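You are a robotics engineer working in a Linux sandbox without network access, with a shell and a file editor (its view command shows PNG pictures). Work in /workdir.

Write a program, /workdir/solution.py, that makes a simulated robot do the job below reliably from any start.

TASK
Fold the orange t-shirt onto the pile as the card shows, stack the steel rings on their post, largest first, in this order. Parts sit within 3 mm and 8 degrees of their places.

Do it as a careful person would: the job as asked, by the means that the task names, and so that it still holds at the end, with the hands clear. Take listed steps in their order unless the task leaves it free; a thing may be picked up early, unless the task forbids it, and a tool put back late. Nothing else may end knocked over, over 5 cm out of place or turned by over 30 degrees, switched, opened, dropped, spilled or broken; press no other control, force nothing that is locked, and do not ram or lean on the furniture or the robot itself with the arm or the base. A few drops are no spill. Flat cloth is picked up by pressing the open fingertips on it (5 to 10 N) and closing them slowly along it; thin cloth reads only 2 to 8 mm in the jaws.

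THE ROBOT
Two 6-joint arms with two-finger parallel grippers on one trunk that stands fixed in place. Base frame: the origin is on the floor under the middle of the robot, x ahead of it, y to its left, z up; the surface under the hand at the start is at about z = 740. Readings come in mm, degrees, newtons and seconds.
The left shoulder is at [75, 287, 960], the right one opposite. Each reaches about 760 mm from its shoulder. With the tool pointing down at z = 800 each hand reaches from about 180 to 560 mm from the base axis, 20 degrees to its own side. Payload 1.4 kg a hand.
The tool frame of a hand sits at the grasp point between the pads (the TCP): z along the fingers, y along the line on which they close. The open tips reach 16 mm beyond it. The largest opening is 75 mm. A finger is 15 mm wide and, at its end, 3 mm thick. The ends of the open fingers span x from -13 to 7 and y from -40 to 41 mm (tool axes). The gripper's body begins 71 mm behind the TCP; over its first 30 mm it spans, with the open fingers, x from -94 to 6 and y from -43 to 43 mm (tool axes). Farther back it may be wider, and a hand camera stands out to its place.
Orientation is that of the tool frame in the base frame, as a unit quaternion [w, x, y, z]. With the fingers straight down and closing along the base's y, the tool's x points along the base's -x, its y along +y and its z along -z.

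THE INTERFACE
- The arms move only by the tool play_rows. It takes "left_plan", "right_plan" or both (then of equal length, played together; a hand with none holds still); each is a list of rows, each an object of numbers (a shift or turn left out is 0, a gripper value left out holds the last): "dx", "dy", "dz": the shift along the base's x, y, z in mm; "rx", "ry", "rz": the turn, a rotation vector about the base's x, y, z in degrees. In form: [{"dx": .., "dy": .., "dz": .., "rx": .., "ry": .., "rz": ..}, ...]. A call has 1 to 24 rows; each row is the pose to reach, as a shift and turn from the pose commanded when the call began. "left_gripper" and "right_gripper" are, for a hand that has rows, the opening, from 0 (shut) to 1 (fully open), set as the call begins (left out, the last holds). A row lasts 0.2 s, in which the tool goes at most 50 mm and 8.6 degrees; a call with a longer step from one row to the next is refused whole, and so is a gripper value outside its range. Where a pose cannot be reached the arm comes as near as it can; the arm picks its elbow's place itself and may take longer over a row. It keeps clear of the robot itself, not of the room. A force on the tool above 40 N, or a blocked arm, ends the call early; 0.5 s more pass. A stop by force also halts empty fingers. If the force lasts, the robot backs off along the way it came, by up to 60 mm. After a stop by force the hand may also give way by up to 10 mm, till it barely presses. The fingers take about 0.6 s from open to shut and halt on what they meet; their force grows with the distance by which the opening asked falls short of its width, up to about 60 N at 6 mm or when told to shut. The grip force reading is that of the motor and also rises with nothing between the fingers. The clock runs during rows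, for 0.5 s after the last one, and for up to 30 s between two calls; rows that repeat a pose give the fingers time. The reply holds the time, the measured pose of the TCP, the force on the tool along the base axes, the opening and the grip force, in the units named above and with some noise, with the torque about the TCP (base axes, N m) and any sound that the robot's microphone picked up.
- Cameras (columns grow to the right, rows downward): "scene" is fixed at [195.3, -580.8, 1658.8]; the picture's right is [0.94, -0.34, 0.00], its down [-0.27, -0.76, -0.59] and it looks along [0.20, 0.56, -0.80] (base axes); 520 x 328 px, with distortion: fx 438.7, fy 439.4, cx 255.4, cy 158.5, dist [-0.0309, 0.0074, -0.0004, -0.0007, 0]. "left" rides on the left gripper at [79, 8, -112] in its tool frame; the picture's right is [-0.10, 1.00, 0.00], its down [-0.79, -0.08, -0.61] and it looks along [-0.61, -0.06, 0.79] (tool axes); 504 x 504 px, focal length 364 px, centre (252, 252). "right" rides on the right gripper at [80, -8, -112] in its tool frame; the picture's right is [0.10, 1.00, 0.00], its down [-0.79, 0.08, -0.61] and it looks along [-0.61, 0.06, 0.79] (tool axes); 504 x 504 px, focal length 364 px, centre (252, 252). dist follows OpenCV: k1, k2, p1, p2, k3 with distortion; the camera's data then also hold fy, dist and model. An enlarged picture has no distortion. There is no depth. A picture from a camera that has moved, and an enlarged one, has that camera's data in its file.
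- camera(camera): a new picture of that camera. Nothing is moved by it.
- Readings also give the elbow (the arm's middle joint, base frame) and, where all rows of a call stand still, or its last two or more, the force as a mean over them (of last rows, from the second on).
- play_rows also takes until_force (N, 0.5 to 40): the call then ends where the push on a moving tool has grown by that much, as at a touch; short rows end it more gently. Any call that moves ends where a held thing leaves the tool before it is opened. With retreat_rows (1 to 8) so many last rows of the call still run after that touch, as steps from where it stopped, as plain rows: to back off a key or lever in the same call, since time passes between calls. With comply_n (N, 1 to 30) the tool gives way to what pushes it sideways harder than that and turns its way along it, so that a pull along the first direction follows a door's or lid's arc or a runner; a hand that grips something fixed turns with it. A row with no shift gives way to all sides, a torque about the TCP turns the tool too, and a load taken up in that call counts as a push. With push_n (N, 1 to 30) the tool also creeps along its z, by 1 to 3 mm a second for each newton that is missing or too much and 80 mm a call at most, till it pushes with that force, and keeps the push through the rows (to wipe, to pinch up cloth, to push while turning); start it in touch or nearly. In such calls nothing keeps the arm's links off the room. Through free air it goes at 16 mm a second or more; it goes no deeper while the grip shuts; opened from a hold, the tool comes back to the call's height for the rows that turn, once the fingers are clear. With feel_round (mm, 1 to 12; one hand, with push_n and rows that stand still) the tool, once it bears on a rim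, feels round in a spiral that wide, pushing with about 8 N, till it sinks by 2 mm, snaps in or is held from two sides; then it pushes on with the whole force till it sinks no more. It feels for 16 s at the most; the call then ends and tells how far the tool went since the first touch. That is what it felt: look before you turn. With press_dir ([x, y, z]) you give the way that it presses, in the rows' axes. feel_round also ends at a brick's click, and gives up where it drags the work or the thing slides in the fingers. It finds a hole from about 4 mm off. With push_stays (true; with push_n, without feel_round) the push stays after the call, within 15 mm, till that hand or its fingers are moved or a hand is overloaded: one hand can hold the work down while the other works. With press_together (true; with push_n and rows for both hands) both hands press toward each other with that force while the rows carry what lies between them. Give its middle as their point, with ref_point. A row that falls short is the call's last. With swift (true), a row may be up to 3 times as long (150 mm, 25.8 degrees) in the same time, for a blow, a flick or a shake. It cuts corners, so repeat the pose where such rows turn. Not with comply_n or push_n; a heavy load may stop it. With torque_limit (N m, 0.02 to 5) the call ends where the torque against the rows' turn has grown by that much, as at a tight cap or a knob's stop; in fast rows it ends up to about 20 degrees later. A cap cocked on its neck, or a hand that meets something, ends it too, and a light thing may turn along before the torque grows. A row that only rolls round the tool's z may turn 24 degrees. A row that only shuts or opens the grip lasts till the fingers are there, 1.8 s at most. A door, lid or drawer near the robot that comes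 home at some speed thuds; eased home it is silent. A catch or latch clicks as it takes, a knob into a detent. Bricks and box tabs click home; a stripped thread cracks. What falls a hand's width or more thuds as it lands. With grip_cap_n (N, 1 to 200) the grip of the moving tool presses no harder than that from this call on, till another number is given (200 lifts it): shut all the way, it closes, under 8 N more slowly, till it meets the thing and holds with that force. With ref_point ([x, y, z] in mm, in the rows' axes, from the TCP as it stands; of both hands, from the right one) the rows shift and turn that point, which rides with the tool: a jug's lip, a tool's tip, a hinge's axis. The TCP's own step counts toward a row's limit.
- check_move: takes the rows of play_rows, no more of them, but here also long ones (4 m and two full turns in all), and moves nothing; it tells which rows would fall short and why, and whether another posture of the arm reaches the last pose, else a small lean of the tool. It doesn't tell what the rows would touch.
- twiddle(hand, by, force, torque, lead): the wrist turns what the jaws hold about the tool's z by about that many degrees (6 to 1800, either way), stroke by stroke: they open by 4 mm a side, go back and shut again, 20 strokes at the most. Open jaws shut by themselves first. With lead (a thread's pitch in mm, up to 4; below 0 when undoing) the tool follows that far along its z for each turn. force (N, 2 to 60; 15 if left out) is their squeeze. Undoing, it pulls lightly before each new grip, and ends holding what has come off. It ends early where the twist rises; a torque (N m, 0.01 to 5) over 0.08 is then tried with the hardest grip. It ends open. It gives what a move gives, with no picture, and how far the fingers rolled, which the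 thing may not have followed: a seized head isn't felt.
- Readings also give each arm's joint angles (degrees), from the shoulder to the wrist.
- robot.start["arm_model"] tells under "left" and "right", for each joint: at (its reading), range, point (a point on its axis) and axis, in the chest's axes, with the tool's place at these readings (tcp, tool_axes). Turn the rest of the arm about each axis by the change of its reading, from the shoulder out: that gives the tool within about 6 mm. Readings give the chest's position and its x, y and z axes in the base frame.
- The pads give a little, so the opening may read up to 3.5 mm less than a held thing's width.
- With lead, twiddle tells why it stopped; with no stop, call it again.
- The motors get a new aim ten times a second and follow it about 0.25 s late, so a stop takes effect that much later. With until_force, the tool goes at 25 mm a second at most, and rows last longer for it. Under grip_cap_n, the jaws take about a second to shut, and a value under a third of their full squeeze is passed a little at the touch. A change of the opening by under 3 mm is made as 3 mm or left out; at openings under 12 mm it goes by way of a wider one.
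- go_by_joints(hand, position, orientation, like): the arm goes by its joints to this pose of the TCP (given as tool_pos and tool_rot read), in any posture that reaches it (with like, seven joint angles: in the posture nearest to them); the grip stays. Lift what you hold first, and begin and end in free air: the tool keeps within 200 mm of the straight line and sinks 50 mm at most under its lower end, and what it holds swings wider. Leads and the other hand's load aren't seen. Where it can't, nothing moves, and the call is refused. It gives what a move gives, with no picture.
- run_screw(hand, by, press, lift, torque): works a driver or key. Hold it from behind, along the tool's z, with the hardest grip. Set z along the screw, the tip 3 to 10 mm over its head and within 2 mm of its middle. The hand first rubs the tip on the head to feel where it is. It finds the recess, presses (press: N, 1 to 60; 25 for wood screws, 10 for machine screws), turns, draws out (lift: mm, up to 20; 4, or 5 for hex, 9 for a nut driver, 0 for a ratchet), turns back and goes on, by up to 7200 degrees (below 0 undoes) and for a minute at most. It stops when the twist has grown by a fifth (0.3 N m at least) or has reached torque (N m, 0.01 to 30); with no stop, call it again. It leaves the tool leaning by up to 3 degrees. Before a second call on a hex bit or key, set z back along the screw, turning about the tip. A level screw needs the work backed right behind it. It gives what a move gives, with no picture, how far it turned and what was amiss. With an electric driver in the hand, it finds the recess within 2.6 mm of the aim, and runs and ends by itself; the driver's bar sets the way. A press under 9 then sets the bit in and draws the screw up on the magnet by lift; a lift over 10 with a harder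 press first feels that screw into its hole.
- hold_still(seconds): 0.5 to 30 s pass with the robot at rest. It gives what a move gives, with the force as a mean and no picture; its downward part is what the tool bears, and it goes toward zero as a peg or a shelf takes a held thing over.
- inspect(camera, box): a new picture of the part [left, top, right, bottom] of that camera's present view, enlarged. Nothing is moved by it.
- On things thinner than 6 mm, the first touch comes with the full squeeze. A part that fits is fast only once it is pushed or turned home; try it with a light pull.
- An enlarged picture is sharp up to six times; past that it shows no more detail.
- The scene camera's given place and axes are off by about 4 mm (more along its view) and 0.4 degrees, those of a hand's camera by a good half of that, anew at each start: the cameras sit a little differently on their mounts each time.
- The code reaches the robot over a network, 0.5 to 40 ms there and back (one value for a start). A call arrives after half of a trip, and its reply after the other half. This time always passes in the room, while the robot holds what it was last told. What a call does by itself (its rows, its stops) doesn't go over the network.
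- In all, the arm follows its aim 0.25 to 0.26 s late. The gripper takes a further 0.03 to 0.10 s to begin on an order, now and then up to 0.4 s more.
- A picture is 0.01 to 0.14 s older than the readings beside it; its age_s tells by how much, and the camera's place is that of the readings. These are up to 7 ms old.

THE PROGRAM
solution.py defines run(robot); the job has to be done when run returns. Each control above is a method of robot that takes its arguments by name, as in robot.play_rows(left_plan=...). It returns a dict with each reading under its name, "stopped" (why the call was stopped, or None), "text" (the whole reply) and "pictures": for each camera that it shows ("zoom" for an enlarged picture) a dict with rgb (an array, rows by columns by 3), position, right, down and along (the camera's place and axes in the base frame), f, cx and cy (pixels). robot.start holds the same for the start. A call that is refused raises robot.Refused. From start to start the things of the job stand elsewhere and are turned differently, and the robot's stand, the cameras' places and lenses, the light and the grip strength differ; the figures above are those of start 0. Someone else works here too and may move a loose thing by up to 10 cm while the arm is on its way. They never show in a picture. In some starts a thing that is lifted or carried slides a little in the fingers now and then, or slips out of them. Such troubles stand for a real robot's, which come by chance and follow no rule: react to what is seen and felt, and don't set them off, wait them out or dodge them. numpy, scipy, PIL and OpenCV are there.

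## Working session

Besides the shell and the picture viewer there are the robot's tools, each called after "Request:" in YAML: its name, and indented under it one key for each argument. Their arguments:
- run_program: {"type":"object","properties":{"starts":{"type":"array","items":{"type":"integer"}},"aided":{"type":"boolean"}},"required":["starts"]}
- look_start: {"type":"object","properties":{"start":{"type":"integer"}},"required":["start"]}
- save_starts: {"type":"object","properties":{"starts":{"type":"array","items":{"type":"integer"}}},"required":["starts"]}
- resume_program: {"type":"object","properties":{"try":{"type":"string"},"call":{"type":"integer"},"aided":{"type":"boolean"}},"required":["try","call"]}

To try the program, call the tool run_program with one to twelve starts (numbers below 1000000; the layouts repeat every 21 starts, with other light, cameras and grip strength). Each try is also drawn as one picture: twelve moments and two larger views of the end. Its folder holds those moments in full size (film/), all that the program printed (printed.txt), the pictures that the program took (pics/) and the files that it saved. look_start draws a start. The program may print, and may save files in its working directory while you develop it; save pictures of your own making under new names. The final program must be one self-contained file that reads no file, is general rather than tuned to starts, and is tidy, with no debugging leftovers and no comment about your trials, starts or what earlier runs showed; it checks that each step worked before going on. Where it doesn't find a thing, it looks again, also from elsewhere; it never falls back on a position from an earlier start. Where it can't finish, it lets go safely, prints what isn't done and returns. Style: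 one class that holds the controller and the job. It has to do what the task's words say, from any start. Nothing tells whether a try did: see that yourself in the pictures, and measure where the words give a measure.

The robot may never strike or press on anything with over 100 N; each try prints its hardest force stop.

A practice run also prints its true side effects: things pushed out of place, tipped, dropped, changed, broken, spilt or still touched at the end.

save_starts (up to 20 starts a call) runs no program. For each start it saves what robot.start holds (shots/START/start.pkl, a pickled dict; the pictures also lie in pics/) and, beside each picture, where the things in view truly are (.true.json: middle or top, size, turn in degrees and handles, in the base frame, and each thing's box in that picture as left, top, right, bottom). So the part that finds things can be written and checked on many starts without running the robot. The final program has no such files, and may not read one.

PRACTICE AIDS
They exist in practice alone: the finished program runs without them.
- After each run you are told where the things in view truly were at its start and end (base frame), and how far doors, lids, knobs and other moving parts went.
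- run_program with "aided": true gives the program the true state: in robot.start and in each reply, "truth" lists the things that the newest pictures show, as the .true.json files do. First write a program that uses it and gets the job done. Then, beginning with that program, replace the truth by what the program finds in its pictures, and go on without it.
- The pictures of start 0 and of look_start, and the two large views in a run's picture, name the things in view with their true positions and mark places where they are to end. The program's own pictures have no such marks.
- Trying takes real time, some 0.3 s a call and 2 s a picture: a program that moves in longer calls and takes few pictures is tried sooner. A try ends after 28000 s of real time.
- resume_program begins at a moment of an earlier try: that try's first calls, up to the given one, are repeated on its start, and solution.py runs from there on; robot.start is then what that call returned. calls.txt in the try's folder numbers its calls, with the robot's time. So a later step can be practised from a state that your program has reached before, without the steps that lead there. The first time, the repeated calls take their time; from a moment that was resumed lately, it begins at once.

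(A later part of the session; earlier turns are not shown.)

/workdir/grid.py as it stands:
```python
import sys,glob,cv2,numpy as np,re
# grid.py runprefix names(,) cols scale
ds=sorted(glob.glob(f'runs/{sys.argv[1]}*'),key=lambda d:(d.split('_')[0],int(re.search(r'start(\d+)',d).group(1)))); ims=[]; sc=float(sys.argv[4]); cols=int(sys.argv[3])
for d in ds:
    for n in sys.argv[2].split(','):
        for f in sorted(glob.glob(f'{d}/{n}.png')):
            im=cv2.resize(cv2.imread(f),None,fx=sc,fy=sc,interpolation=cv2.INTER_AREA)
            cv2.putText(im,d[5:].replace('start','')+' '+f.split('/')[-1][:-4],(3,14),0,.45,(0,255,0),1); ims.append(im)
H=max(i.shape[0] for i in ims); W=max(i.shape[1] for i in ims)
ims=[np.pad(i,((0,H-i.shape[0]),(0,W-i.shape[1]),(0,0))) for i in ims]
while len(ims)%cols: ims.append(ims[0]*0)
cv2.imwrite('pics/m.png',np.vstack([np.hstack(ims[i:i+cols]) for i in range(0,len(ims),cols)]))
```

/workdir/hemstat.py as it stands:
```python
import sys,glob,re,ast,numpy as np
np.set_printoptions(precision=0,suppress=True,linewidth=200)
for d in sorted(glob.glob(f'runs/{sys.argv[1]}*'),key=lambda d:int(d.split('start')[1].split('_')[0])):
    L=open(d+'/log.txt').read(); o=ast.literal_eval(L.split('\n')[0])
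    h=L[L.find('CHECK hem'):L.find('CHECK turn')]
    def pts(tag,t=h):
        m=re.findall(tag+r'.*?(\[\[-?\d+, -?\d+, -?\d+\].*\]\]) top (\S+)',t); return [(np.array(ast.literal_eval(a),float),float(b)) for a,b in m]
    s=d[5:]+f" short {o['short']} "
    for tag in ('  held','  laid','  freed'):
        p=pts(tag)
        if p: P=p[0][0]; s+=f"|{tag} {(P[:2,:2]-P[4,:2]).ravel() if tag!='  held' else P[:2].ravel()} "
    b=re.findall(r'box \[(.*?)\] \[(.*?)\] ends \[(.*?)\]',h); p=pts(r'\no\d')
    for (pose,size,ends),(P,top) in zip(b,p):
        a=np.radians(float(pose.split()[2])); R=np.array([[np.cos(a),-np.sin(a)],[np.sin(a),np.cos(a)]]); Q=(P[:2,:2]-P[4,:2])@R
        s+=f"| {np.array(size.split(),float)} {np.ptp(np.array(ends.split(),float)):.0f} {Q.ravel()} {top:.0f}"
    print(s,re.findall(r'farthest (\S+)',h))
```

View /workdir/pics/m.png

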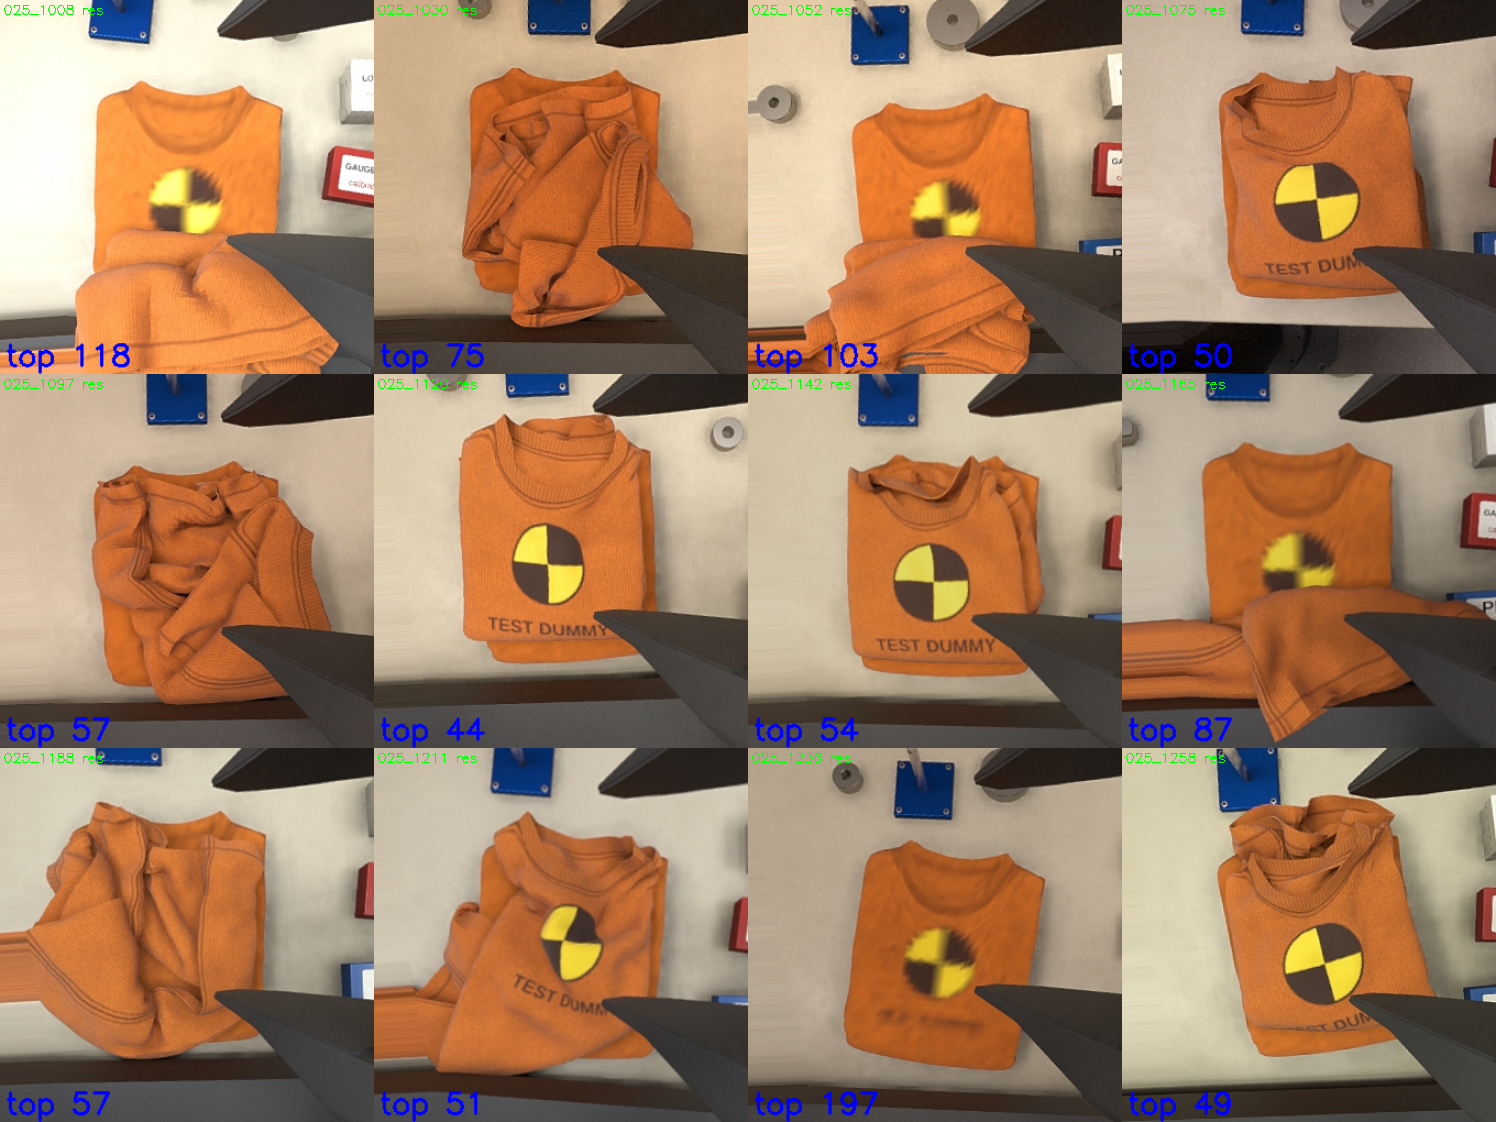

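```bash
cd /workdir && python3 grid.py 025 o2,o3,o4 9 0.48; ls runs/025_start1120; for s in 1030 1097 1188 1120; do echo == $s; sed -n '/CHECK turn/,$p' runs/025*start${s}*/log.txt | cut -c1-260; done
```

```text
calls.txt
ck_hem.pkl
ck_turn.pkl
film
film.png
h0.png
h2.png
h3.png
hang.png
hp.png
log.txt
o0.png
o1.png
o2.png
o3.png
o4.png
o5.png
o6.png
pics
printed.txt
res.png
side.png
solution.py
t0.png
t1.png
t2.png
t3.png
tl.png
tp.png
v001_p0right.pkl
v002_p0scene.pkl
v003_p0left.pkl
v004_p0left.pkl
v005_p0left.pkl
v006_p0left.pkl
v007_p0left.pkl
v008_p0left.pkl
v009_hleft.pkl
v010_hright.pkl
v011_hleft.pkl
v012_hright.pkl
v013_hleft.pkl
v014_hright.pkl
v015_left.pkl
v016_left.pkl
v017_left.pkl
v018_tleft.pkl
v019_tright.pkl
v020_tleft.pkl
v021_tright.pkl
v022_tleft.pkl
v023_tright.pkl
v024_tleft.pkl
v025_tright.pkl
v026_tscene.pkl
v027_resright.pkl
== 1030
CHECK turn 85
  turn (array([325.7, 216.7,   2.9]), np.float64(228.6223000939512), np.float64(84.5627412247941))
  corner [-6.  55.6]  corner [ -9.  -37.6]  [93] down t=159.6 rt=1020 | [355.4 272.1 762.3] e[ 1.8 -1.5  1.9] z[ 0.4 -0.5] Fz13.4 o65.2 | [357.7 183.4 773.6] e[2.4 2.9 1.9] z[0.4 0.5] Fz5.5 o65.6
  corner [ 3.  64.6]  corner [  2.  -47.6]  [99] down t=164.6 rt=1061 | [348.6 281.2 760. ] e[-4.6 -1.5  2.7] z[ 0.4 -0.5] Fz22.2 o65.2 | [353.9 169.5 770.8] e[-1.9 -1.  -3.5] z[0.4 0.5] Fz4.7 o66.0
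  corner [-4.  60.6]  corner [ -5.  -46.6]STOP 104 stopped in row 1 (left hand): the force on the tool passed its limit at 40 N (the readings are from after the stop); the commanded pose is now the measured one
  [107] shut t=169.6 rt=1170 | [386.4 286.4 750. ] e[ 3.7  2.2 -0.1] z[ 0.4 -0.5] Fz4.0 o2.4 | [387.7 169.6 759.8] e[ 2.3 -2.4  3. ] z[0.4 0.5] Fz5.2 o8.4
  held [[60.0, 57.0], [65.0, -48.0], [4.0, 14.0]] [[47, 31, 14], [63, -57, 13], [104, 42, 24], [85, -15, 10], [35, 14, 2]] top 42.0
  [110] carried t=171.2 rt=1200 | [401.2 287.6 816.2] e[0.6 0.5 0.6] z[ 0.4 -0.5] Fz-1.1 o2.4 | [400.9 170.3 828.8] e[-2.5 -0.6  2.5] z[0.4 0.5] Fz-2.1 o5.2
  lifted [[53, 32, 69], [74, -56, 78], [104, 42, 31], [88, -20, 29], [37, 2, 25]] top 94.0
  behind 0.09
  behind 0.0
  [115] carried t=174.0 rt=1245 | [415.4 287.8 972.2] e[-0.2 -0.  -7.1] z[ 0.4 -0.5] Fz-2.5 o2.4 | [420.4 175.3 970.7] e[-1.   3.4 -8.6] z[0.3 0.6] Fz-2.6 o5.2
  [116] carried t=179.0 rt=1304 | [167.4 -28.7 974.6] e[-1.2  3.1 -4.7] z[ 0.4 -0.5] Fz-1.8 o2.4 | [ 163.8 -149.7  981.2] e[-2.8 -1.8  1.9] z[0.4 0.5] Fz1.0 o5.2
  hang [[-147, 3, 199], [-122, -65, 236], [-137, 32, 131], [-125, 27, 115], [-142, -54, 147]] top 252.0
  [120] carried t=183.9 rt=1400 | [331.9 -32.1 805.6] e[-0.3  2.6 -2.4] z[-0.4 -0.5] Fz-0.2 o2.0 | [ 330.8 -151.5  808.9] e[ 0.7 -0.7  0.9] z[-0.4  0.5] Fz0.9 o4.8
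  [120] laid t=183.9 rt=1400 | [331.9 -32.1 805.6] e[-0.3  2.6 -2.4] z[-0.4 -0.5] Fz-0.2 o2.0 | [ 330.8 -151.5  808.9] e[ 0.7 -0.7  0.9] z[-0.4  0.5] Fz0.9 o4.8
  laid [[11, 22, 98], [46, -56, 75], [-48, 41, 81], [-54, 25, 96], [-20, -65, 95]] top 113.0
  freed [[13, 25, 90], [60, -47, 56], [-50, 42, 80], [-56, 24, 94], [-27, -64, 100]] top 117.0
RESULT rect [[-127, 24], [-56, -123], [87, -53], [46, 72]] own [[13, 25, 90], [60, -47, 56], [-50, 42, 80], [-56, 24, 94], [-27, -64, 100]] top 117.0
== 1097
CHECK turn 86
  turn (array([325.8, 199.9,   3.9]), np.float64(227.31893601912574), np.float64(90.90109136703092))
  corner [-6.5 76.4]  corner [ -4.  -68.9]  [96] down t=170.2 rt=1135 | [337.2 276.8 751.5] e[-13.4  -1.4   0.8] z[ 0.4 -0.5] Fz31.5 o65.8 | [358.2 127.7 756.5] e[-4.9 -5.7  2.8] z[0.3 0.5] Fz10.8 o66.1
  corner [-7.  70.9]  corner [ -3.  -64.9]  [101] down t=173.9 rt=1187 | [340.1 273.6 751.5] e[-10.9   0.9   0.4] z[ 0.4 -0.5] Fz30.8 o65.8 | [361.9 136.5 757.7] e[-0.9 -0.9 -1.4] z[0.3 0.5] Fz5.5 o66.1
  corner [-7.  70.9]  corner [  3.  -64.9]STOP 106 stopped in row 1 (left hand): the force on the tool passed its limit at 44 N (the readings are from after the stop); the commanded pose is now the measured one
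  [109] shut t=178.1 rt=1259 | [387.2 275.  742. ] e[6.6 0.3 1. ] z[ 0.4 -0.5] Fz5.5 o7.7 | [396.3 140.6 748.8] e[3.9 1.2 4.6] z[0.4 0.5] Fz5.7 o6.6
  held [[60.0, 62.0], [71.0, -65.0], [-5.0, 1.0]] [[57, 61, 26], [50, -47, 25], [114, 37, 9], [100, -55, 6], [38, -3, 3]] top 51.0
  [112] carried t=179.7 rt=1295 | [400.6 277.7 808.5] e[ 2.1 -0.3  1.5] z[ 0.4 -0.5] Fz-1.6 o4.5 | [408.3 137.6 813. ] e[-2.2 -1.1 -0.2] z[0.3 0.5] Fz-2.8 o6.6
  lifted [[68, 62, 92], [61, -51, 87], [104, 33, 13], [101, -63, 30], [40, -21, 35]] top 99.0
  behind 0.04
  behind 0.0
  [117] carried t=182.1 rt=1342 | [417.3 279.6 974.6] e[ 3.4  0.6 -3.4] z[ 0.4 -0.5] Fz-1.4 o4.5 | [420.9 140.7 974. ] e[-2.6  1.1 -4. ] z[0.3 0.5] Fz-1.2 o6.6
  [118] carried t=187.0 rt=1409 | [157.  -29.3 974.6] e[-1.1  3.1 -3.4] z[ 0.4 -0.5] Fz-1.3 o4.5 | [ 159.  -175.6  976.8] e[-4.  -3.4 -1.2] z[0.3 0.5] Fz0.5 o6.6
  hang [[-142, 58, 250], [-144, -52, 254], [-125, 27, 129], [-117, -60, 186], [-142, -90, 178]] top 262.0
  [122] carried t=191.8 rt=1521 | [326.8 -28.1 798.3] e[ 5.1 -1.4  0.3] z[-0.4 -0.5] Fz0.7 o4.2 | [ 320.3 -166.1  804. ] e[-6.3  0.4  6. ] z[-0.5  0.5] Fz3.6 o5.9
  [122] laid t=191.8 rt=1521 | [326.8 -28.1 798.3] e[ 5.1 -1.4  0.3] z[-0.4 -0.5] Fz0.7 o4.2 | [ 320.3 -166.1  804. ] e[-6.3  0.4  6. ] z[-0.5  0.5] Fz3.6 o5.9
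  laid [[52, 56, 77], [38, -52, 80], [-56, 24, 70], [-15, -72, 55], [-18, -102, 76]] top 98.0
  freed [[79, 39, 68], [76, -32, 67], [-57, 25, 69], [-16, -72, 63], [-31, -114, 73]] top 99.0
RESULT rect [[-119, 28], [-123, -112], [89, -67], [87, 80]] own [[79, 39, 68], [76, -32, 67], [-57, 25, 69], [-16, -73, 62], [-31, -114, 73]] top 99.0
== 1188
CHECK turn 97
  turn (array([313.7, 228.4,  -5.6]), np.float64(226.1000626386575), np.float64(81.66565690087896))
  corner [ 5.  58.7]  corner [ -3.  -46.7]  [105] down t=171.1 rt=1047 | [365.3 283.  751.1] e[-1.3  0.8 -1.5] z[ 0.1 -0.5] Fz8.5 o73.5 | [348.1 177.  758.3] e[-0.3 -1.1  0.3] z[0.2 0.5] Fz9.8 o73.2
  corner [13.  60.7]  corner [  7.  -59.7]  [110] down t=175.0 rt=1118 | [365.2 284.9 750.8] e[-1.6  0.8 -0.3] z[ 0.1 -0.5] Fz8.8 o73.5 | [341.9 159.7 756.6] e[-5.2 -5.5 -7.1] z[0.2 0.5] Fz8.5 o73.5
  corner [11.  62.7]  corner [ -2.  -60.7]  [118] shut t=180.4 rt=1239 | [417.  281.9 749.2] e[13.9  1.3  3. ] z[ 0.1 -0.5] Fz6.6 o8.1 | [344.3 158.1 748.3] e[-39.1  -3.5   1. ] z[0.1 0.4] Fz15.0 o4.5
  held [[84.0, 76.0], [61.0, -60.0], [2.0, 8.0]] [[87, 51, 29], [25, -44, 41], [110, 52, 6], [85, -20, 13], [47, 12, 5]] top 55.0
  [121] carried t=182.5 rt=1285 | [426.3 284.5 815.4] e[5.1 3.7 1. ] z[ 0.1 -0.5] Fz-1.3 o7.8 | [400.7 158.6 823.3] e[-0.4  0.7  3.1] z[0.2 0.5] Fz-2.1 o4.2
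  lifted [[96, 55, 93], [79, -42, 107], [116, 65, 55], [106, -15, 39], [66, 31, 38]] top 119.0
  behind 0.0
  behind 0.0
  [126] carried t=184.9 rt=1331 | [424.8 283.4 957.8] e[-0.4  2.9 -6.4] z[ 0.3 -0.5] Fz-1.9 o7.8 | [410.7 155.4 960.4] e[-2.4 -1.3 -3.9] z[0.4 0.5] Fz-0.9 o4.2
  [127] carried t=190.0 rt=1415 | [158.1 -59.2 959.3] e[-1.4  4.7 -4.9] z[ 0.4 -0.5] Fz-0.7 o7.8 | [ 158.2 -188.7  964.5] e[-1.3 -0.5  0.3] z[0.4 0.5] Fz1.6 o4.2
  hang [[-136, 59, 225], [-140, -47, 250], [-108, 67, 187], [-136, 75, 139], [-123, 67, 172]] top 258.0
  [131] carried t=194.8 rt=1544 | [317.5 -63.6 802.1] e[6.9 0.2 4.1] z[-0.4 -0.5] Fz2.4 o7.2 | [ 313.6 -188.2  794.4] e[ 2.9 -0.  -3.6] z[-0.4  0.5] Fz0.8 o3.9
  [131] laid t=194.8 rt=1544 | [317.5 -63.6 802.1] e[6.9 0.2 4.1] z[-0.4 -0.5] Fz2.4 o7.2 | [ 313.6 -188.2  794.4] e[ 2.9 -0.  -3.6] z[-0.4  0.5] Fz0.8 o3.9
  laid [[40, 55, 78], [42, -38, 94], [15, 63, 53], [-25, 81, 88], [0, 75, 70]] top 98.0
  freed [[90, 33, 65], [77, -36, 61], [17, 61, 67], [-27, 82, 88], [2, 83, 74]] top 99.0
RESULT rect [[-98, -45], [71, -77], [104, 60], [-24, 147]] own [[90, 33, 65], [77, -36, 61], [17, 61, 67], [-27, 82, 88], [2, 83, 74]] top 99.0
== 1120
CHECK turn 95
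  turn (array([333.3, 212.4,  -0. ]), np.float64(234.77025116180562), np.float64(81.74617070620545))
  corner [ 7.  54.7]  corner [ 14.  -30.7]  [104] down t=180.1 rt=1289 | [379.2 266.8 747.7] e[-3.5 -0.4  2.4] z[ 0.1 -0.5] Fz14.1 o73.3 | [388.9 181.9 757.6] e[-0.8  0.2  0.3] z[0.1 0.5] Fz7.8 o74.2
  corner [ 8.  47.7]  corner [ 20.  -40.7]  [109] down t=184.3 rt=1348 | [380.  260.9 748.7] e[-2.7  0.7  1.3] z[ 0.1 -0.5] Fz15.4 o73.3 | [388.4 170.3 757.1] e[-1.4 -1.4 -2.7] z[0.1 0.5] Fz9.8 o74.2
  corner [11.  50.7]  corner [ 19.  -43.7]  [117] shut t=190.1 rt=1498 | [432.5 258.9 751.3] e[13.4 -1.3  3. ] z[ 0.2 -0.5] Fz7.2 o9.6 | [433.6 172.5 755.5] e[7.4 0.8 2.3] z[0.2 0.5] Fz6.8 o6.7
  held [[86.0, 93.0], [48.0, -41.0], [0.0, 9.0]] [[96, 64, 7], [96, -41, 23], [115, 56, 4], [92, -8, 21], [83, -9, 5]] top 51.0
  [120] carried t=192.2 rt=1564 | [436.8 261.5 813.1] e[-0.3 -0.7  0.9] z[ 0.2 -0.5] Fz-1.0 o9.6 | [447.1 173.6 829. ] e[3.  3.9 8.3] z[0.2 0.6] Fz-1.3 o6.4
  lifted [[99, 66, 67], [108, -41, 92], [111, 61, 43], [108, -3, 81], [94, -9, 68]] top 116.0
  behind 0.0
  behind 0.0
  [125] carried t=194.5 rt=1632 | [434.7 260.9 967.1] e[-4.5 -1.3 -5.8] z[ 0.3 -0.5] Fz-2.1 o9.3 | [437.4 171.3 969.1] e[-1.7  1.6 -3.8] z[0.3 0.6] Fz1.3 o6.4
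  [126] carried t=199.5 rt=1716 | [157.2 -67.  971.4] e[-3.8 -2.9 -1.5] z[ 0.4 -0.5] Fz-1.6 o9.3 | [ 162.5 -153.5  973.2] e[-1.7  3.1  0.3] z[0.3 0.5] Fz0.8 o6.4
  hang [[-124, 69, 218], [-131, -43, 237], [-113, 63, 178], [-118, 0, 219], [-135, -9, 213]] top 261.0
  [130] carried t=204.2 rt=1825 | [318.5 -60.1 807.7] e[ 6.5 -1.3 -0.3] z[-0.4 -0.5] Fz1.5 o9.3 | [ 318.9 -149.6  806.3] e[ 3.6  1.6 -1.7] z[-0.4  0.5] Fz0.6 o6.1
  [130] laid t=204.2 rt=1825 | [318.5 -60.1 807.7] e[ 6.5 -1.3 -0.3] z[-0.4 -0.5] Fz1.5 o9.3 | [ 318.9 -149.6  806.3] e[ 3.6  1.6 -1.7] z[-0.4  0.5] Fz0.6 o6.1
  laid [[29, 67, 63], [37, -38, 86], [-16, 67, 57], [28, 2, 67], [14, -7, 80]] top 102.0
  freed [[77, 61, 48], [107, -27, 53], [-3, 68, 59], [43, 0, 68], [92, -12, 63]] top 86.0
RESULT rect [[-72, 93], [-87, -68], [114, -51], [99, 75]] own [[77, 61, 48], [107, -27, 53], [-3, 68, 59], [43, 0, 68], [92, -12, 63]] top 86.0
```

View /workdir/pics/m.png

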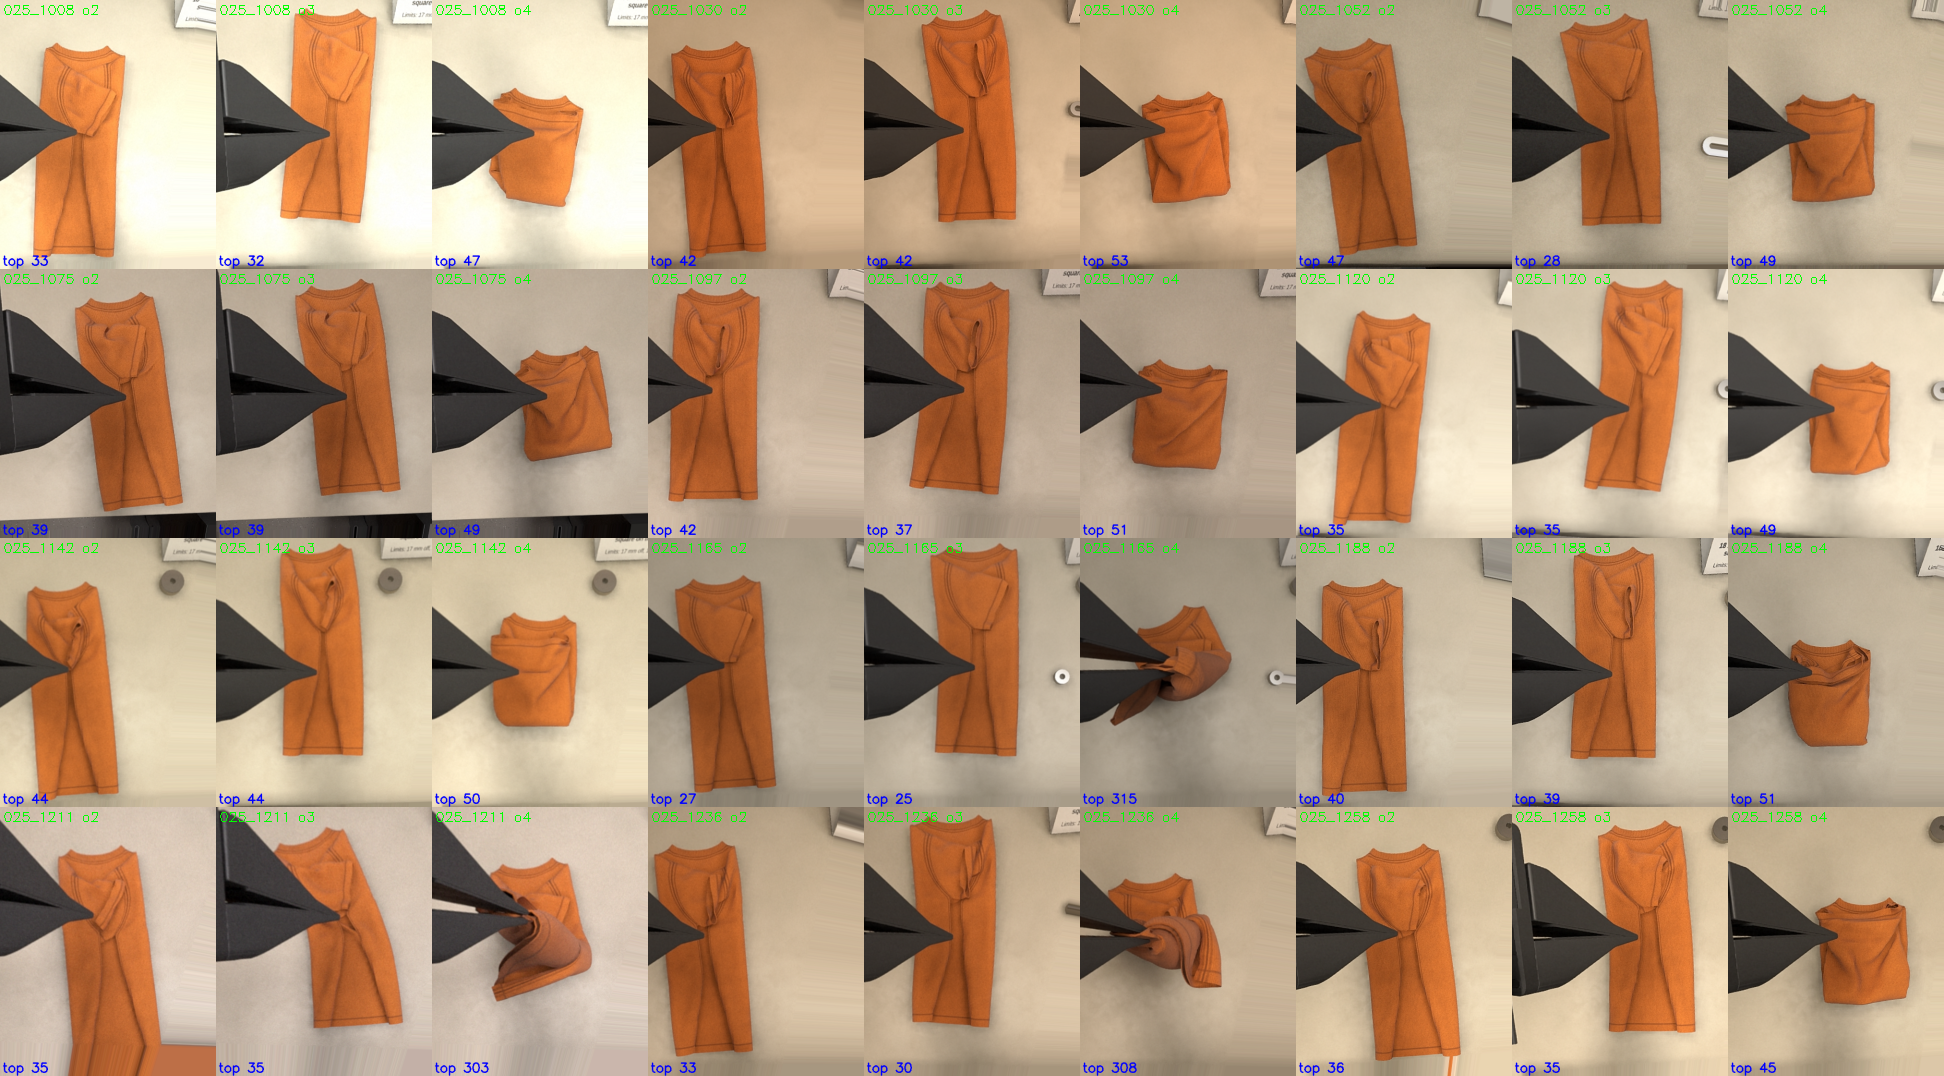

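```bash
cd /workdir && python3 grid.py 025 h2,h3 8 0.48; python3 hemstat.py 025
```

```text
025_start1008 short 58 |  held [ 21. -51.   4.  45.  79.  19.] |  laid [-57. -60. -43.  71.] |  freed [-39. -60. -20.  67.] | [216. 159.] 229 [-32. -65. -27.  64.] 47| [221. 171.] 234 [ 27.  57.  24. -62.] 47 []
025_start1030 short 58 |  held [ 29. -39.   2.  44.  72.  11.] |  laid [-67. -31. -51.  68.] |  freed [-18. -28. -37.  70.] | [211. 168.] 225 [-19. -29. -36.  70.] 53| [217. 169.] 233 [ 16.  18.  39. -76.] 42 []
025_start1052 short 70 |  held [ 34. -57.  13.  46.  68.  10.] |  laid [-54. -57. -33.  74.] |  freed [-10. -58. -23.  72.] | [208. 171.] 222 [ -6. -58. -28.  72.] 49| [213. 173.] 228 [  3.  43.  35. -82.] 42 []
025_start1075 short 70 |  held [ 29. -37.  11.  52.  71.   3.] |  laid [-50. -27. -48.  83.] |  freed [-13. -19. -43.  85.] | [210. 179.] 224 [-14. -18. -40.  87.] 49| [218. 175.] 234 [ 12.   9.  48. -92.] 44 []
025_start1097 short 58 |  held [ 32. -73.  11.  35.  78.  15.] |  laid [-49. -76. -45.  75.] |  freed [-10. -67. -22.  71.] | [208. 181.] 221 [ -8. -67. -24.  72.] 51| [214. 182.] 230 [  3.  63.  19. -61.] 52 []
025_start1120 short 58 |  held [ 47. -52.   2.  33.  61.  14.] |  laid [-49. -72. -55.  44.] |  freed [-42. -74. -35.  41.] | [218. 162.] 233 [-50. -70. -30.  45.] 49| [221. 166.] 237 [ 52.  74.  26. -38.] 43| [223. 164.] 238 [ 53.  75.  26. -38.] 40 []
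025_start1142 short 70 |  held [ 33. -45.   6.  49.  68.  13.] |  laid [-77. -35. -58.  82.] |  freed [-50. -39. -48.  81.] | [222. 160.] 234 [-47. -42. -55.  79.] 50| [231. 168.] 244 [ 50.  40.  53. -75.] 44| [233. 167.] 245 [ 49.  39.  53. -75.] 44 []
025_start1165 short 70 |  held [  7. -41.   7.  50.  70.  14.] | [155. 272.] 179 [-155.  149. -157.   37.] 315| [186. 243.] 226 [-102. -145.  -76. -206.] 62| [183. 264.] 227 [-122. -137.  -86. -230.] 56 []
025_start1188 short 58 |  held [ 46. -62.   7.  43.  69.   3.] |  laid [-53. -67. -69.  48.] |  freed [-20. -63. -52.  49.] | [207. 158.] 221 [-18. -65. -53.  47.] 51| [214. 163.] 229 [ 10.  58.  32. -37.] 48 []
025_start1211 short 58 |  held [-19. -67.   8.  17.  76.   3.] | [246. 194.] 267 [-248.  102. -191.   33.] 303| [296. 168.] 317 [264. -94. 141. -51.] 70| [305. 168.] 324 [282. -98. 139. -57.] 53 []
025_start1236 short 70 |  held [ 30. -56.   4.  49.  65.   3.] | [236. 132.] 276 [-223.   13. -167.   58.] 308| [248. 154.] 268 [218.  22. 113. -62.] 78| [248. 160.] 266 [217.  30. 114. -64.] 70| [236. 174.] 261 [213.  51. 117. -53.] 63 []
025_start1258 short 70 |  held [ 32. -60.   8.  50.  66.  11.] |  laid [-40. -55. -29.  87.] |  freed [-22. -53. -26.  85.] | [205. 179.] 222 [-22. -53. -27.  86.] 45| [214. 178.] 230 [  3.  27.  30. -92.] 43 []
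```

View /workdir/pics/m.png

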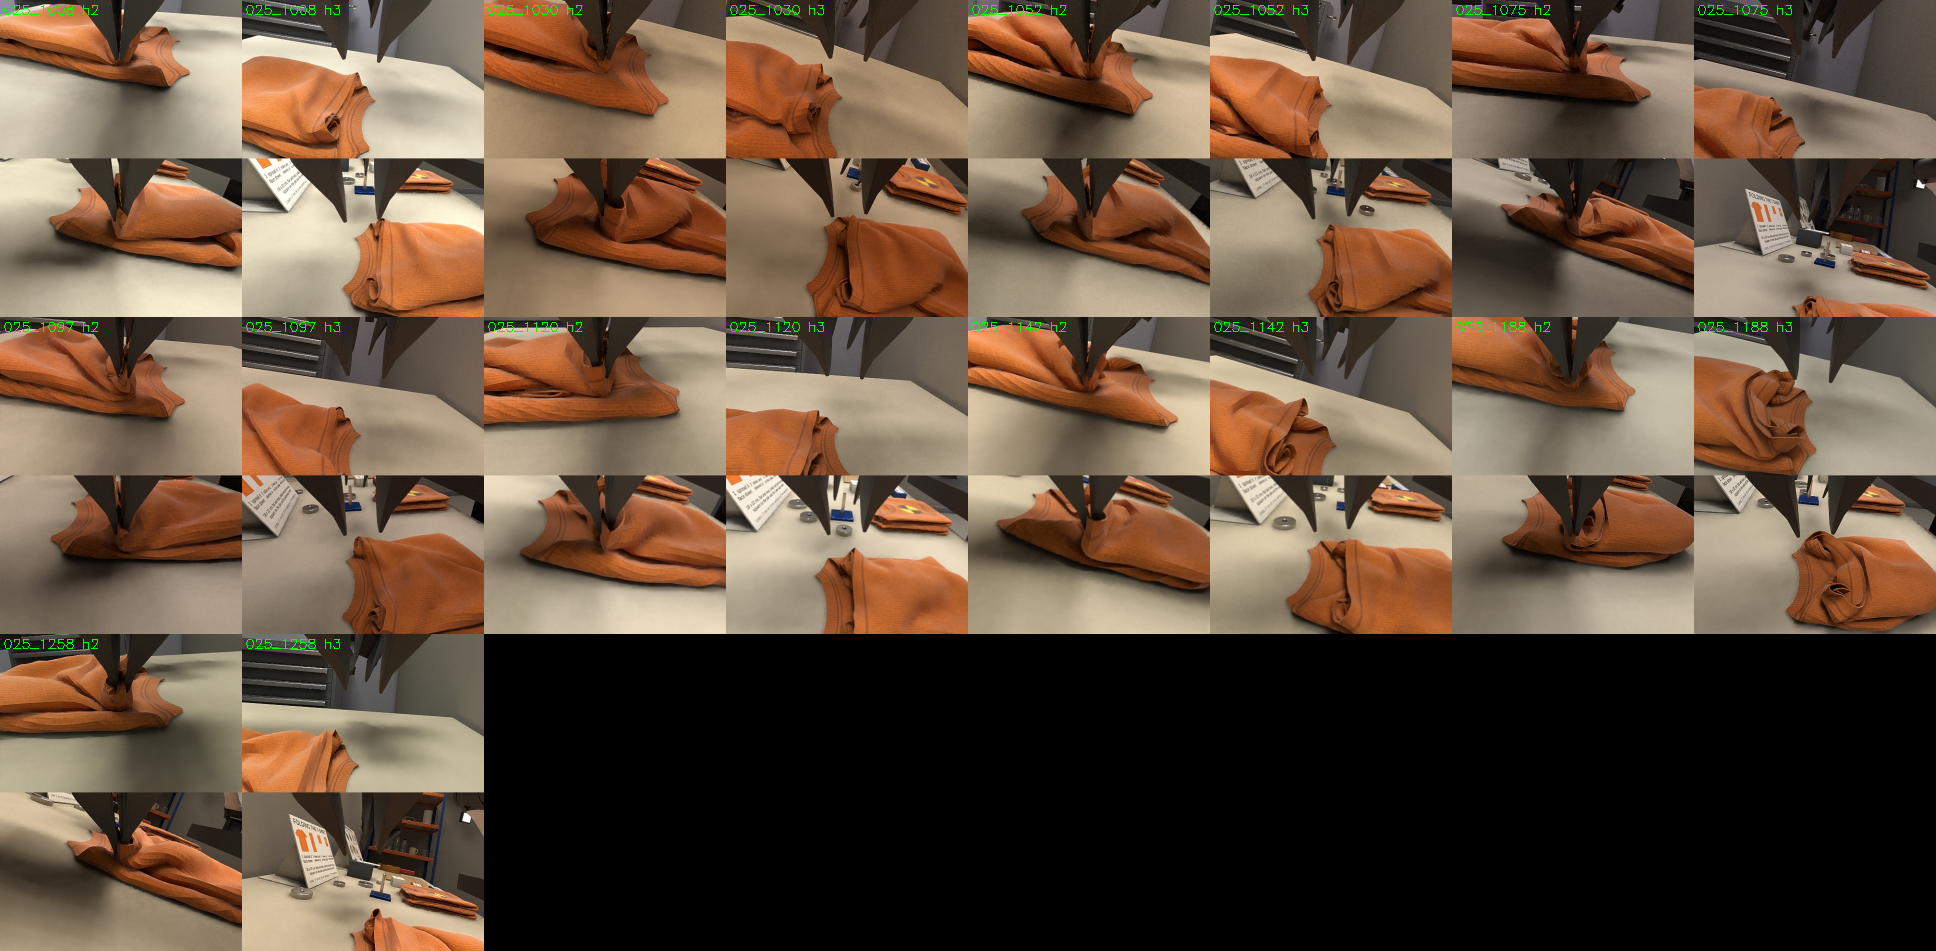

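```bash
cd /workdir && for s in 1008 1030 1052 1075 1097 1120 1142 1165 1188 1211 1236 1258; do echo == $s; sed -n '/CHECK hem/,/held/p' runs/025*start${s}*/log.txt | grep -v CHECK | cut -c1-250; done; python3 grid.py 025 hp,h0 8 0.48
```

```text
== 1008
  corner [ 4.  66.9]  corner [ -6.  -59.9]  [55] down t=98.5 rt=524 | [274.5 296.9 745.5] e[-1.3  1.2  1.2] z[ 0.  -0.5] Fz8.6 o35.9 | [257.5 168.2 749.1] e[ 1.1 -1.8 -1.1] z[0.1 0.5] Fz6.6 o36.0
  corner [ 5.  77.9]  corner [ -3.  -73.9]  [61] down t=103.5 rt=577 | [276.3 306.2 745.1] e[-0.3 -0.5  2.3] z[ 0.  -0.5] Fz7.6 o36.0 | [253.3 155.5 748.8] e[-2.  -0.5 -0.8] z[0.1 0.5] Fz7.9 o36.0
  corner [ 4.  80.9]  corner [ -4.  -74.9]  [67] shut t=105.5 rt=609 | [303.9 307.  745.8] e[9.3 1.7 1.7] z[ 0.1 -0.5] Fz5.8 o6.5 | [265.3 153.7 746.5] e[-7.9 -1.   0.5] z[0.1 0.5] Fz5.8 o1.1
  held [[37.0, 27.0], [78.0, -74.0], [2.0, 6.0]] [[21, -51, 4], [45, 79, 19], [338, -59, 20], [346, 53, 18], [423, 9, 2]] top 33.0
== 1030
  corner [ 1.  54.2]  corner [-12.  -23.2]  [53] down t=93.6 rt=501 | [258.8 261.7 748.3] e[-3.3 -1.6  2.4] z[ 0.1 -0.5] Fz17.4 o36.0 | [256.4 181.8 758.3] e[ 1.2 -3.4  2.2] z[0.  0.5] Fz8.7 o36.0
  corner [ 5.  57.2]  corner [-13.  -31.2]  [59] shut t=96.4 rt=542 | [289.9 266.3 749.3] e[9.9 1.6 1.8] z[ 0.1 -0.5] Fz5.6 o4.4 | [275.8 182.8 757.7] e[ 2.7 -3.8  0.8] z[0.  0.5] Fz6.2 o2.0
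  held [[34.0, 21.0], [54.0, -23.0], [5.0, 15.0]] [[29, -39, 2], [44, 72, 11], [343, -38, 39], [356, 12, 12], [415, -11, 2]] top 42.0
== 1052
  corner [ 8.  54.4]  corner [  2.  -57.4]  [52] down t=91.6 rt=539 | [257.7 272.  749.8] e[-3.   0.5  1.2] z[ 0.1 -0.5] Fz15.7 o35.8 | [262.3 157.4 749.4] e[-2.  -2.2  0.7] z[0.  0.5] Fz6.2 o35.8
  corner [10.  63.4]  corner [  6.  -65.4]  [57] down t=95.5 rt=576 | [256.9 280.2 750.1] e[-2.9 -0.3  0.8] z[ 0.1 -0.5] Fz11.7 o35.8 | [262.9 149.9 748.7] e[-2.1 -1.7 -2.7] z[0.  0.5] Fz6.2 o36.0
  corner [10.  62.4]  corner [  5.  -68.4]  [63] shut t=98.3 rt=617 | [284.5 282.4 751.3] e[6.7 0.3 1.5] z[ 0.1 -0.5] Fz6.0 o4.8 | [288.4 155.7 749.3] e[5.5 2.5 1.4] z[0.  0.5] Fz4.7 o3.4
  held [[41.0, 35.0], [63.0, -65.0], [7.0, 5.0]] [[34, -57, 13], [46, 68, 10], [347, -63, 19], [354, 5, 12], [418, 3, 2]] top 30.0
== 1075
  corner [ 6.  63.4]  corner [-11.  -32.4]  [54] down t=97.6 rt=462 | [258.7 209.9 746.4] e[ 2.  -2.3  2.6] z[ 0.1 -0.5] Fz14.4 o35.9 | [253.3 115.9 754.7] e[1.6 0.9 2.1] z[0.  0.5] Fz7.3 o35.9
  corner [19.  69.4]  corner [ -6.5 -35.9]  [59] down t=101.7 rt=508 | [255.3 216.4 746.4] e[-0.7 -1.8  1.1] z[ 0.1 -0.5] Fz14.2 o35.9 | [250.4 108.9 754.7] e[-1.7 -2.6 -1. ] z[-0.   0.5] Fz5.0 o35.9
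  corner [27.  72.4]  corner [ -8.  -44.4]  [65] shut t=104.6 rt=556 | [284.5 219.2 748.7] e[10.8 -1.1  2.8] z[ 0.1 -0.5] Fz4.1 o3.0 | [275.3 113.6 755.6] e[ 5.3 -0.1  1.5] z[0.  0.5] Fz4.2 o4.2
  held [[39.0, 22.0], [69.0, -36.0], [3.0, 11.0]] [[29, -37, 11], [52, 71, 3], [359, -55, 18], [350, 5, 13], [427, -17, 2]] top 39.0
== 1097
  corner [-11.   71.4]  corner [  1.  -70.4]  [53] down t=100.6 rt=591 | [255.9 330.2 743.5] e[-1.4  0.7  2.7] z[ 0.  -0.4] Fz18.5 o36.0 | [258.1 183.1 747.2] e[-1.7 -4.1 -4.4] z[0.1 0.5] Fz3.5 o36.0
  corner [ 4.  76.4]  corner [ 10.  -75.4]  [59] shut t=103.4 rt=634 | [285.6 330.5 743.7] e[10.4  2.2  1.7] z[ 0.1 -0.4] Fz6.1 o4.2 | [282.4 186.1 747.6] e[4.6 0.1 1.8] z[0.1 0.5] Fz4.3 o4.5
  held [[22.0, 34.0], [71.0, -70.0], [0.0, 4.0]] [[32, -73, 11], [35, 78, 15], [334, -24, 25], [329, 51, 14], [414, 5, 2]] top 36.0
== 1120
  corner [ 3.  46.7]  corner [  4.  -27.7]  [53] down t=94.9 rt=536 | [270.4 258.8 747.5] e[-4.1 -0.1  2.4] z[-0.  -0.5] Fz14.5 o36.2 | [269.2 182.7 755.9] e[ 1.7 -2.2  1.2] z[0.1 0.5] Fz6.5 o35.8
  corner [ 8.  45.7]  corner [  4.  -35.7]  [59] shut t=97.3 rt=576 | [297.6 258.3 748. ] e[5.2 1.3 1.3] z[ 0.  -0.5] Fz5.4 o4.5 | [290.2 180.3 756.3] e[ 4.8 -2.7  1.5] z[0.1 0.5] Fz6.4 o4.5
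  held [[36.0, 37.0], [47.0, -28.0], [4.0, 13.0]] [[47, -52, 2], [33, 61, 14], [344, -37, 17], [376, 36, 16], [427, 35, 2]] top 34.0
== 1142
  corner [ 7. 55.]  corner [ -5. -41.]  [53] down t=93.6 rt=520 | [279.9 278.9 748.5] e[-3.4 -0.4  2.6] z[ 0.1 -0.5] Fz14.7 o32.0 | [277.4 185.1 759.1] e[3.4 2.  2. ] z[0.1 0.5] Fz6.6 o31.9
  corner [12. 55.]  corner [ -1. -56.]  [59] down t=98.7 rt=571 | [281.8 279.2 747.5] e[-1.5 -0.2  1.9] z[ 0.1 -0.5] Fz14.2 o31.9 | [270.9 165.7 753.8] e[-3.5 -2.4  2.5] z[0.1 0.5] Fz12.3 o32.1
  corner [14. 55.]  corner [ -1. -59.]  [65] shut t=101.6 rt=613 | [307.1 280.4 750. ] e[8.  0.6 2.5] z[ 0.2 -0.5] Fz5.5 o5.9 | [293.8 170.9 755.3] e[3.6 2.4 2.3] z[0.1 0.5] Fz4.8 o2.6
  held [[44.0, 32.0], [55.0, -56.0], [3.0, 10.0]] [[33, -45, 6], [49, 68, 13], [349, -35, 38], [361, 29, 10], [427, -2, 2]] top 43.0
== 1165
  corner [ 1.  60.8]  corner [-11.  -51.8]  [52] down t=93.3 rt=517 | [278.5 274.  747.8] e[-2.3 -1.1  2.6] z[ 0.1 -0.5] Fz14.2 o32.0 | [271.4 163.7 757.1] e[2.2 1.1 1.6] z[0.1 0.5] Fz4.9 o31.9
  corner [27.  58.8]  corner [ 29.  -69.8]  [58] down t=98.3 rt=576 | [277.5 272.6 748. ] e[-3.3 -0.6  0.6] z[ 0.1 -0.5] Fz12.2 o31.9 | [268.  141.4 752.4] e[-1.2 -3.1  2.2] z[0.1 0.5] Fz13.2 o31.9
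  corner [ 4.  59.8]  corner [ 22.2 -63.8]  [64] shut t=101.2 rt=617 | [308.1 274.9 749.3] e[11.4  1.7  2.3] z[ 0.2 -0.5] Fz3.7 o4.8 | [263.7 140.3 749.8] e[-21.4  -4.3   0.3] z[0.1 0.5] Fz9.8 o0.0
  held None [[7, -41, 7], [50, 70, 14], [345, -63, 25], [350, 32, 13], [421, -7, 2]] top 28.0
== 1188
  corner [ 4. 56.]  corner [ -2. -54.]  [57] down t=100.6 rt=497 | [274.1 294.1 750.2] e[-2.5  1.3  1.6] z[ 0.1 -0.5] Fz13.5 o32.1 | [270.5 184.1 757.8] e[0.  1.4 1.7] z[0.1 0.5] Fz6.0 o31.8
  corner [30. 66.]  corner [  4. -68.]  [63] down t=105.5 rt=546 | [275.2 303.5 750. ] e[-1.4  0.8  0.6] z[ 0.1 -0.5] Fz12.2 o32.1 | [268.4 164.  753.9] e[-2.  -4.7  2.1] z[0.1 0.5] Fz7.2 o32.1
  corner [ 9. 71.]  corner [  1. -68.]  [69] shut t=108.2 rt=585 | [302.6 307.6 749.6] e[10.2  4.9  1.2] z[ 0.2 -0.5] Fz5.6 o2.1 | [289.9 168.1 752. ] e[ 3.6 -0.6  0.4] z[0.1 0.5] Fz3.7 o2.4
  held [[41.0, 35.0], [66.0, -68.0], [6.0, 10.0]] [[46, -62, 7], [43, 69, 3], [355, -27, 26], [354, 31, 16], [429, 23, 2]] top 39.0
== 1211
  corner [ 5.  81.9]  corner [-27.  -58.9]STOP 53 stopped in row 3 (left hand): the force on the tool passed its limit at 48 N (the readings are from after the stop); the commanded pose is now the measured one
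STOP 54 stopped in row 3 (left hand): the force on the tool passed its limit at 56 N (the readings are from after the stop); the commanded pose is now the measured one
STOP 55 stopped in row 3 (left hand): the force on the tool passed its limit at 48 N (the readings are from after the stop); the commanded pose is now the measured one
STOP 56 stopped in row 3 (left hand): the force on the tool passed its limit at 47 N (the readings are from after the stop); the commanded pose is now the measured one
STOP 57 stopped in row 3 (left hand): the force on the tool passed its limit at 44 N (the readings are from after the stop); the commanded pose is now the measured one
STOP 58 stopped in row 3 (left hand): the force on the tool passed its limit at 40 N (the readings are from after the stop); the commanded pose is now the measured one
  [58] down t=105.9 rt=598 | [240.7 226.4 740.5] e[0. 0. 0.] z[ 0.2 -0.4] Fz5.4 o31.8 | [264.2  80.6 755.5] e[1.  2.1 2.8] z[-0.   0.5] Fz2.3 o31.8
  corner [ 5.  84.9]  corner [-17.  -70.9]STOP 63 stopped in row 3 (left hand): the force on the tool passed its limit at 40 N (the readings are from after the stop); the commanded pose is now the measured one
  [64] down t=110.9 rt=649 | [247.6 227.4 738.7] e[-8.   1.8  1.3] z[ 0.2 -0.4] Fz34.4 o31.8 | [274.1  88.3 791.4] e[1.5 2.7 1.2] z[0.  0.6] Fz-0.4 o31.8
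  corner [ 6.  85.9]  corner [ -15.  -107.9]STOP 69 stopped in row 1 (left hand): the force on the tool passed its limit at 43 N (the readings are from after the stop); the commanded pose is now the measured one
STOP 70 stopped in row 2 (left hand): the force on the tool passed its limit at 47 N (the readings are from after the stop); the commanded pose is now the measured one
  [70] shut t=112.9 rt=675 | [236.6 223.6 738.4] e[0. 0. 0.] z[ 0.2 -0.5] Fz2.0 o3.0 | [278.   80.3 775.7] e[0. 0. 0.] z[0.  0.5] Fz-0.9 o0.0
  held None [[-19, -67, 8], [17, 76, 3], [329, -66, 19], [304, 46, 15], [404, 3, 2]] top 33.0
== 1236
  corner [-1.  60.8]  corner [ -5.  -76.8]  [55] down t=101.5 rt=553 | [274.5 326.2 748.2] e[-2.6  0.4  2.6] z[ 0.1 -0.5] Fz13.6 o32.0 | [269.2 183.7 744.1] e[-2.6 -4.6 -3.9] z[0.1 0.5] Fz5.5 o32.0
  corner [ 3.  69.8]  corner [ -1.  -77.8]  [61] down t=106.8 rt=609 | [274.1 335.7 746.1] e[-3.   0.8  2.6] z[ 0.1 -0.4] Fz14.1 o32.0 | [271.9 186.6 747. ] e[ 0.1 -0.7 -0.2] z[0.1 0.5] Fz7.0 o32.0
  corner [ 4.  71.8]  corner [ -1.  -82.8]  [67] shut t=109.8 rt=656 | [301.4 335.1 746.9] e[8.4 0.4 2. ] z[ 0.1 -0.4] Fz6.6 o6.0 | [290.5 187.8 743.9] e[ 2.9  0.6 -0. ] z[0.1 0.5] Fz4.3 o0.0
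  held None [[30, -56, 4], [49, 65, 3], [355, -42, 26], [349, 23, 13], [422, -12, 2]] top 33.0
== 1258
  corner [ 6.  61.5]  corner [ -9.  -50.5]  [55] down t=105.8 rt=565 | [263.7 214.5 747.4] e[-0.4 -2.2  2.7] z[ 0.2 -0.5] Fz21.2 o31.9 | [256.4 104.1 753.1] e[0.3 0.1 0.9] z[0.1 0.5] Fz7.7 o31.9
  corner [16.  63.5]  corner [  3.  -53.5]  [61] shut t=108.7 rt=610 | [288.9 215.2 746.8] e[ 8.9 -2.5  1.3] z[ 0.2 -0.5] Fz5.8 o3.3 | [276.7 107.8 753.7] e[4.8 2.8 2.2] z[0.1 0.5] Fz5.5 o7.0
  held [[43.0, 28.0], [62.0, -51.0], [3.0, 9.0]] [[32, -60, 8], [50, 66, 11], [350, -51, 24], [346, 29, 15], [423, -13, 2]] top 36.0
```

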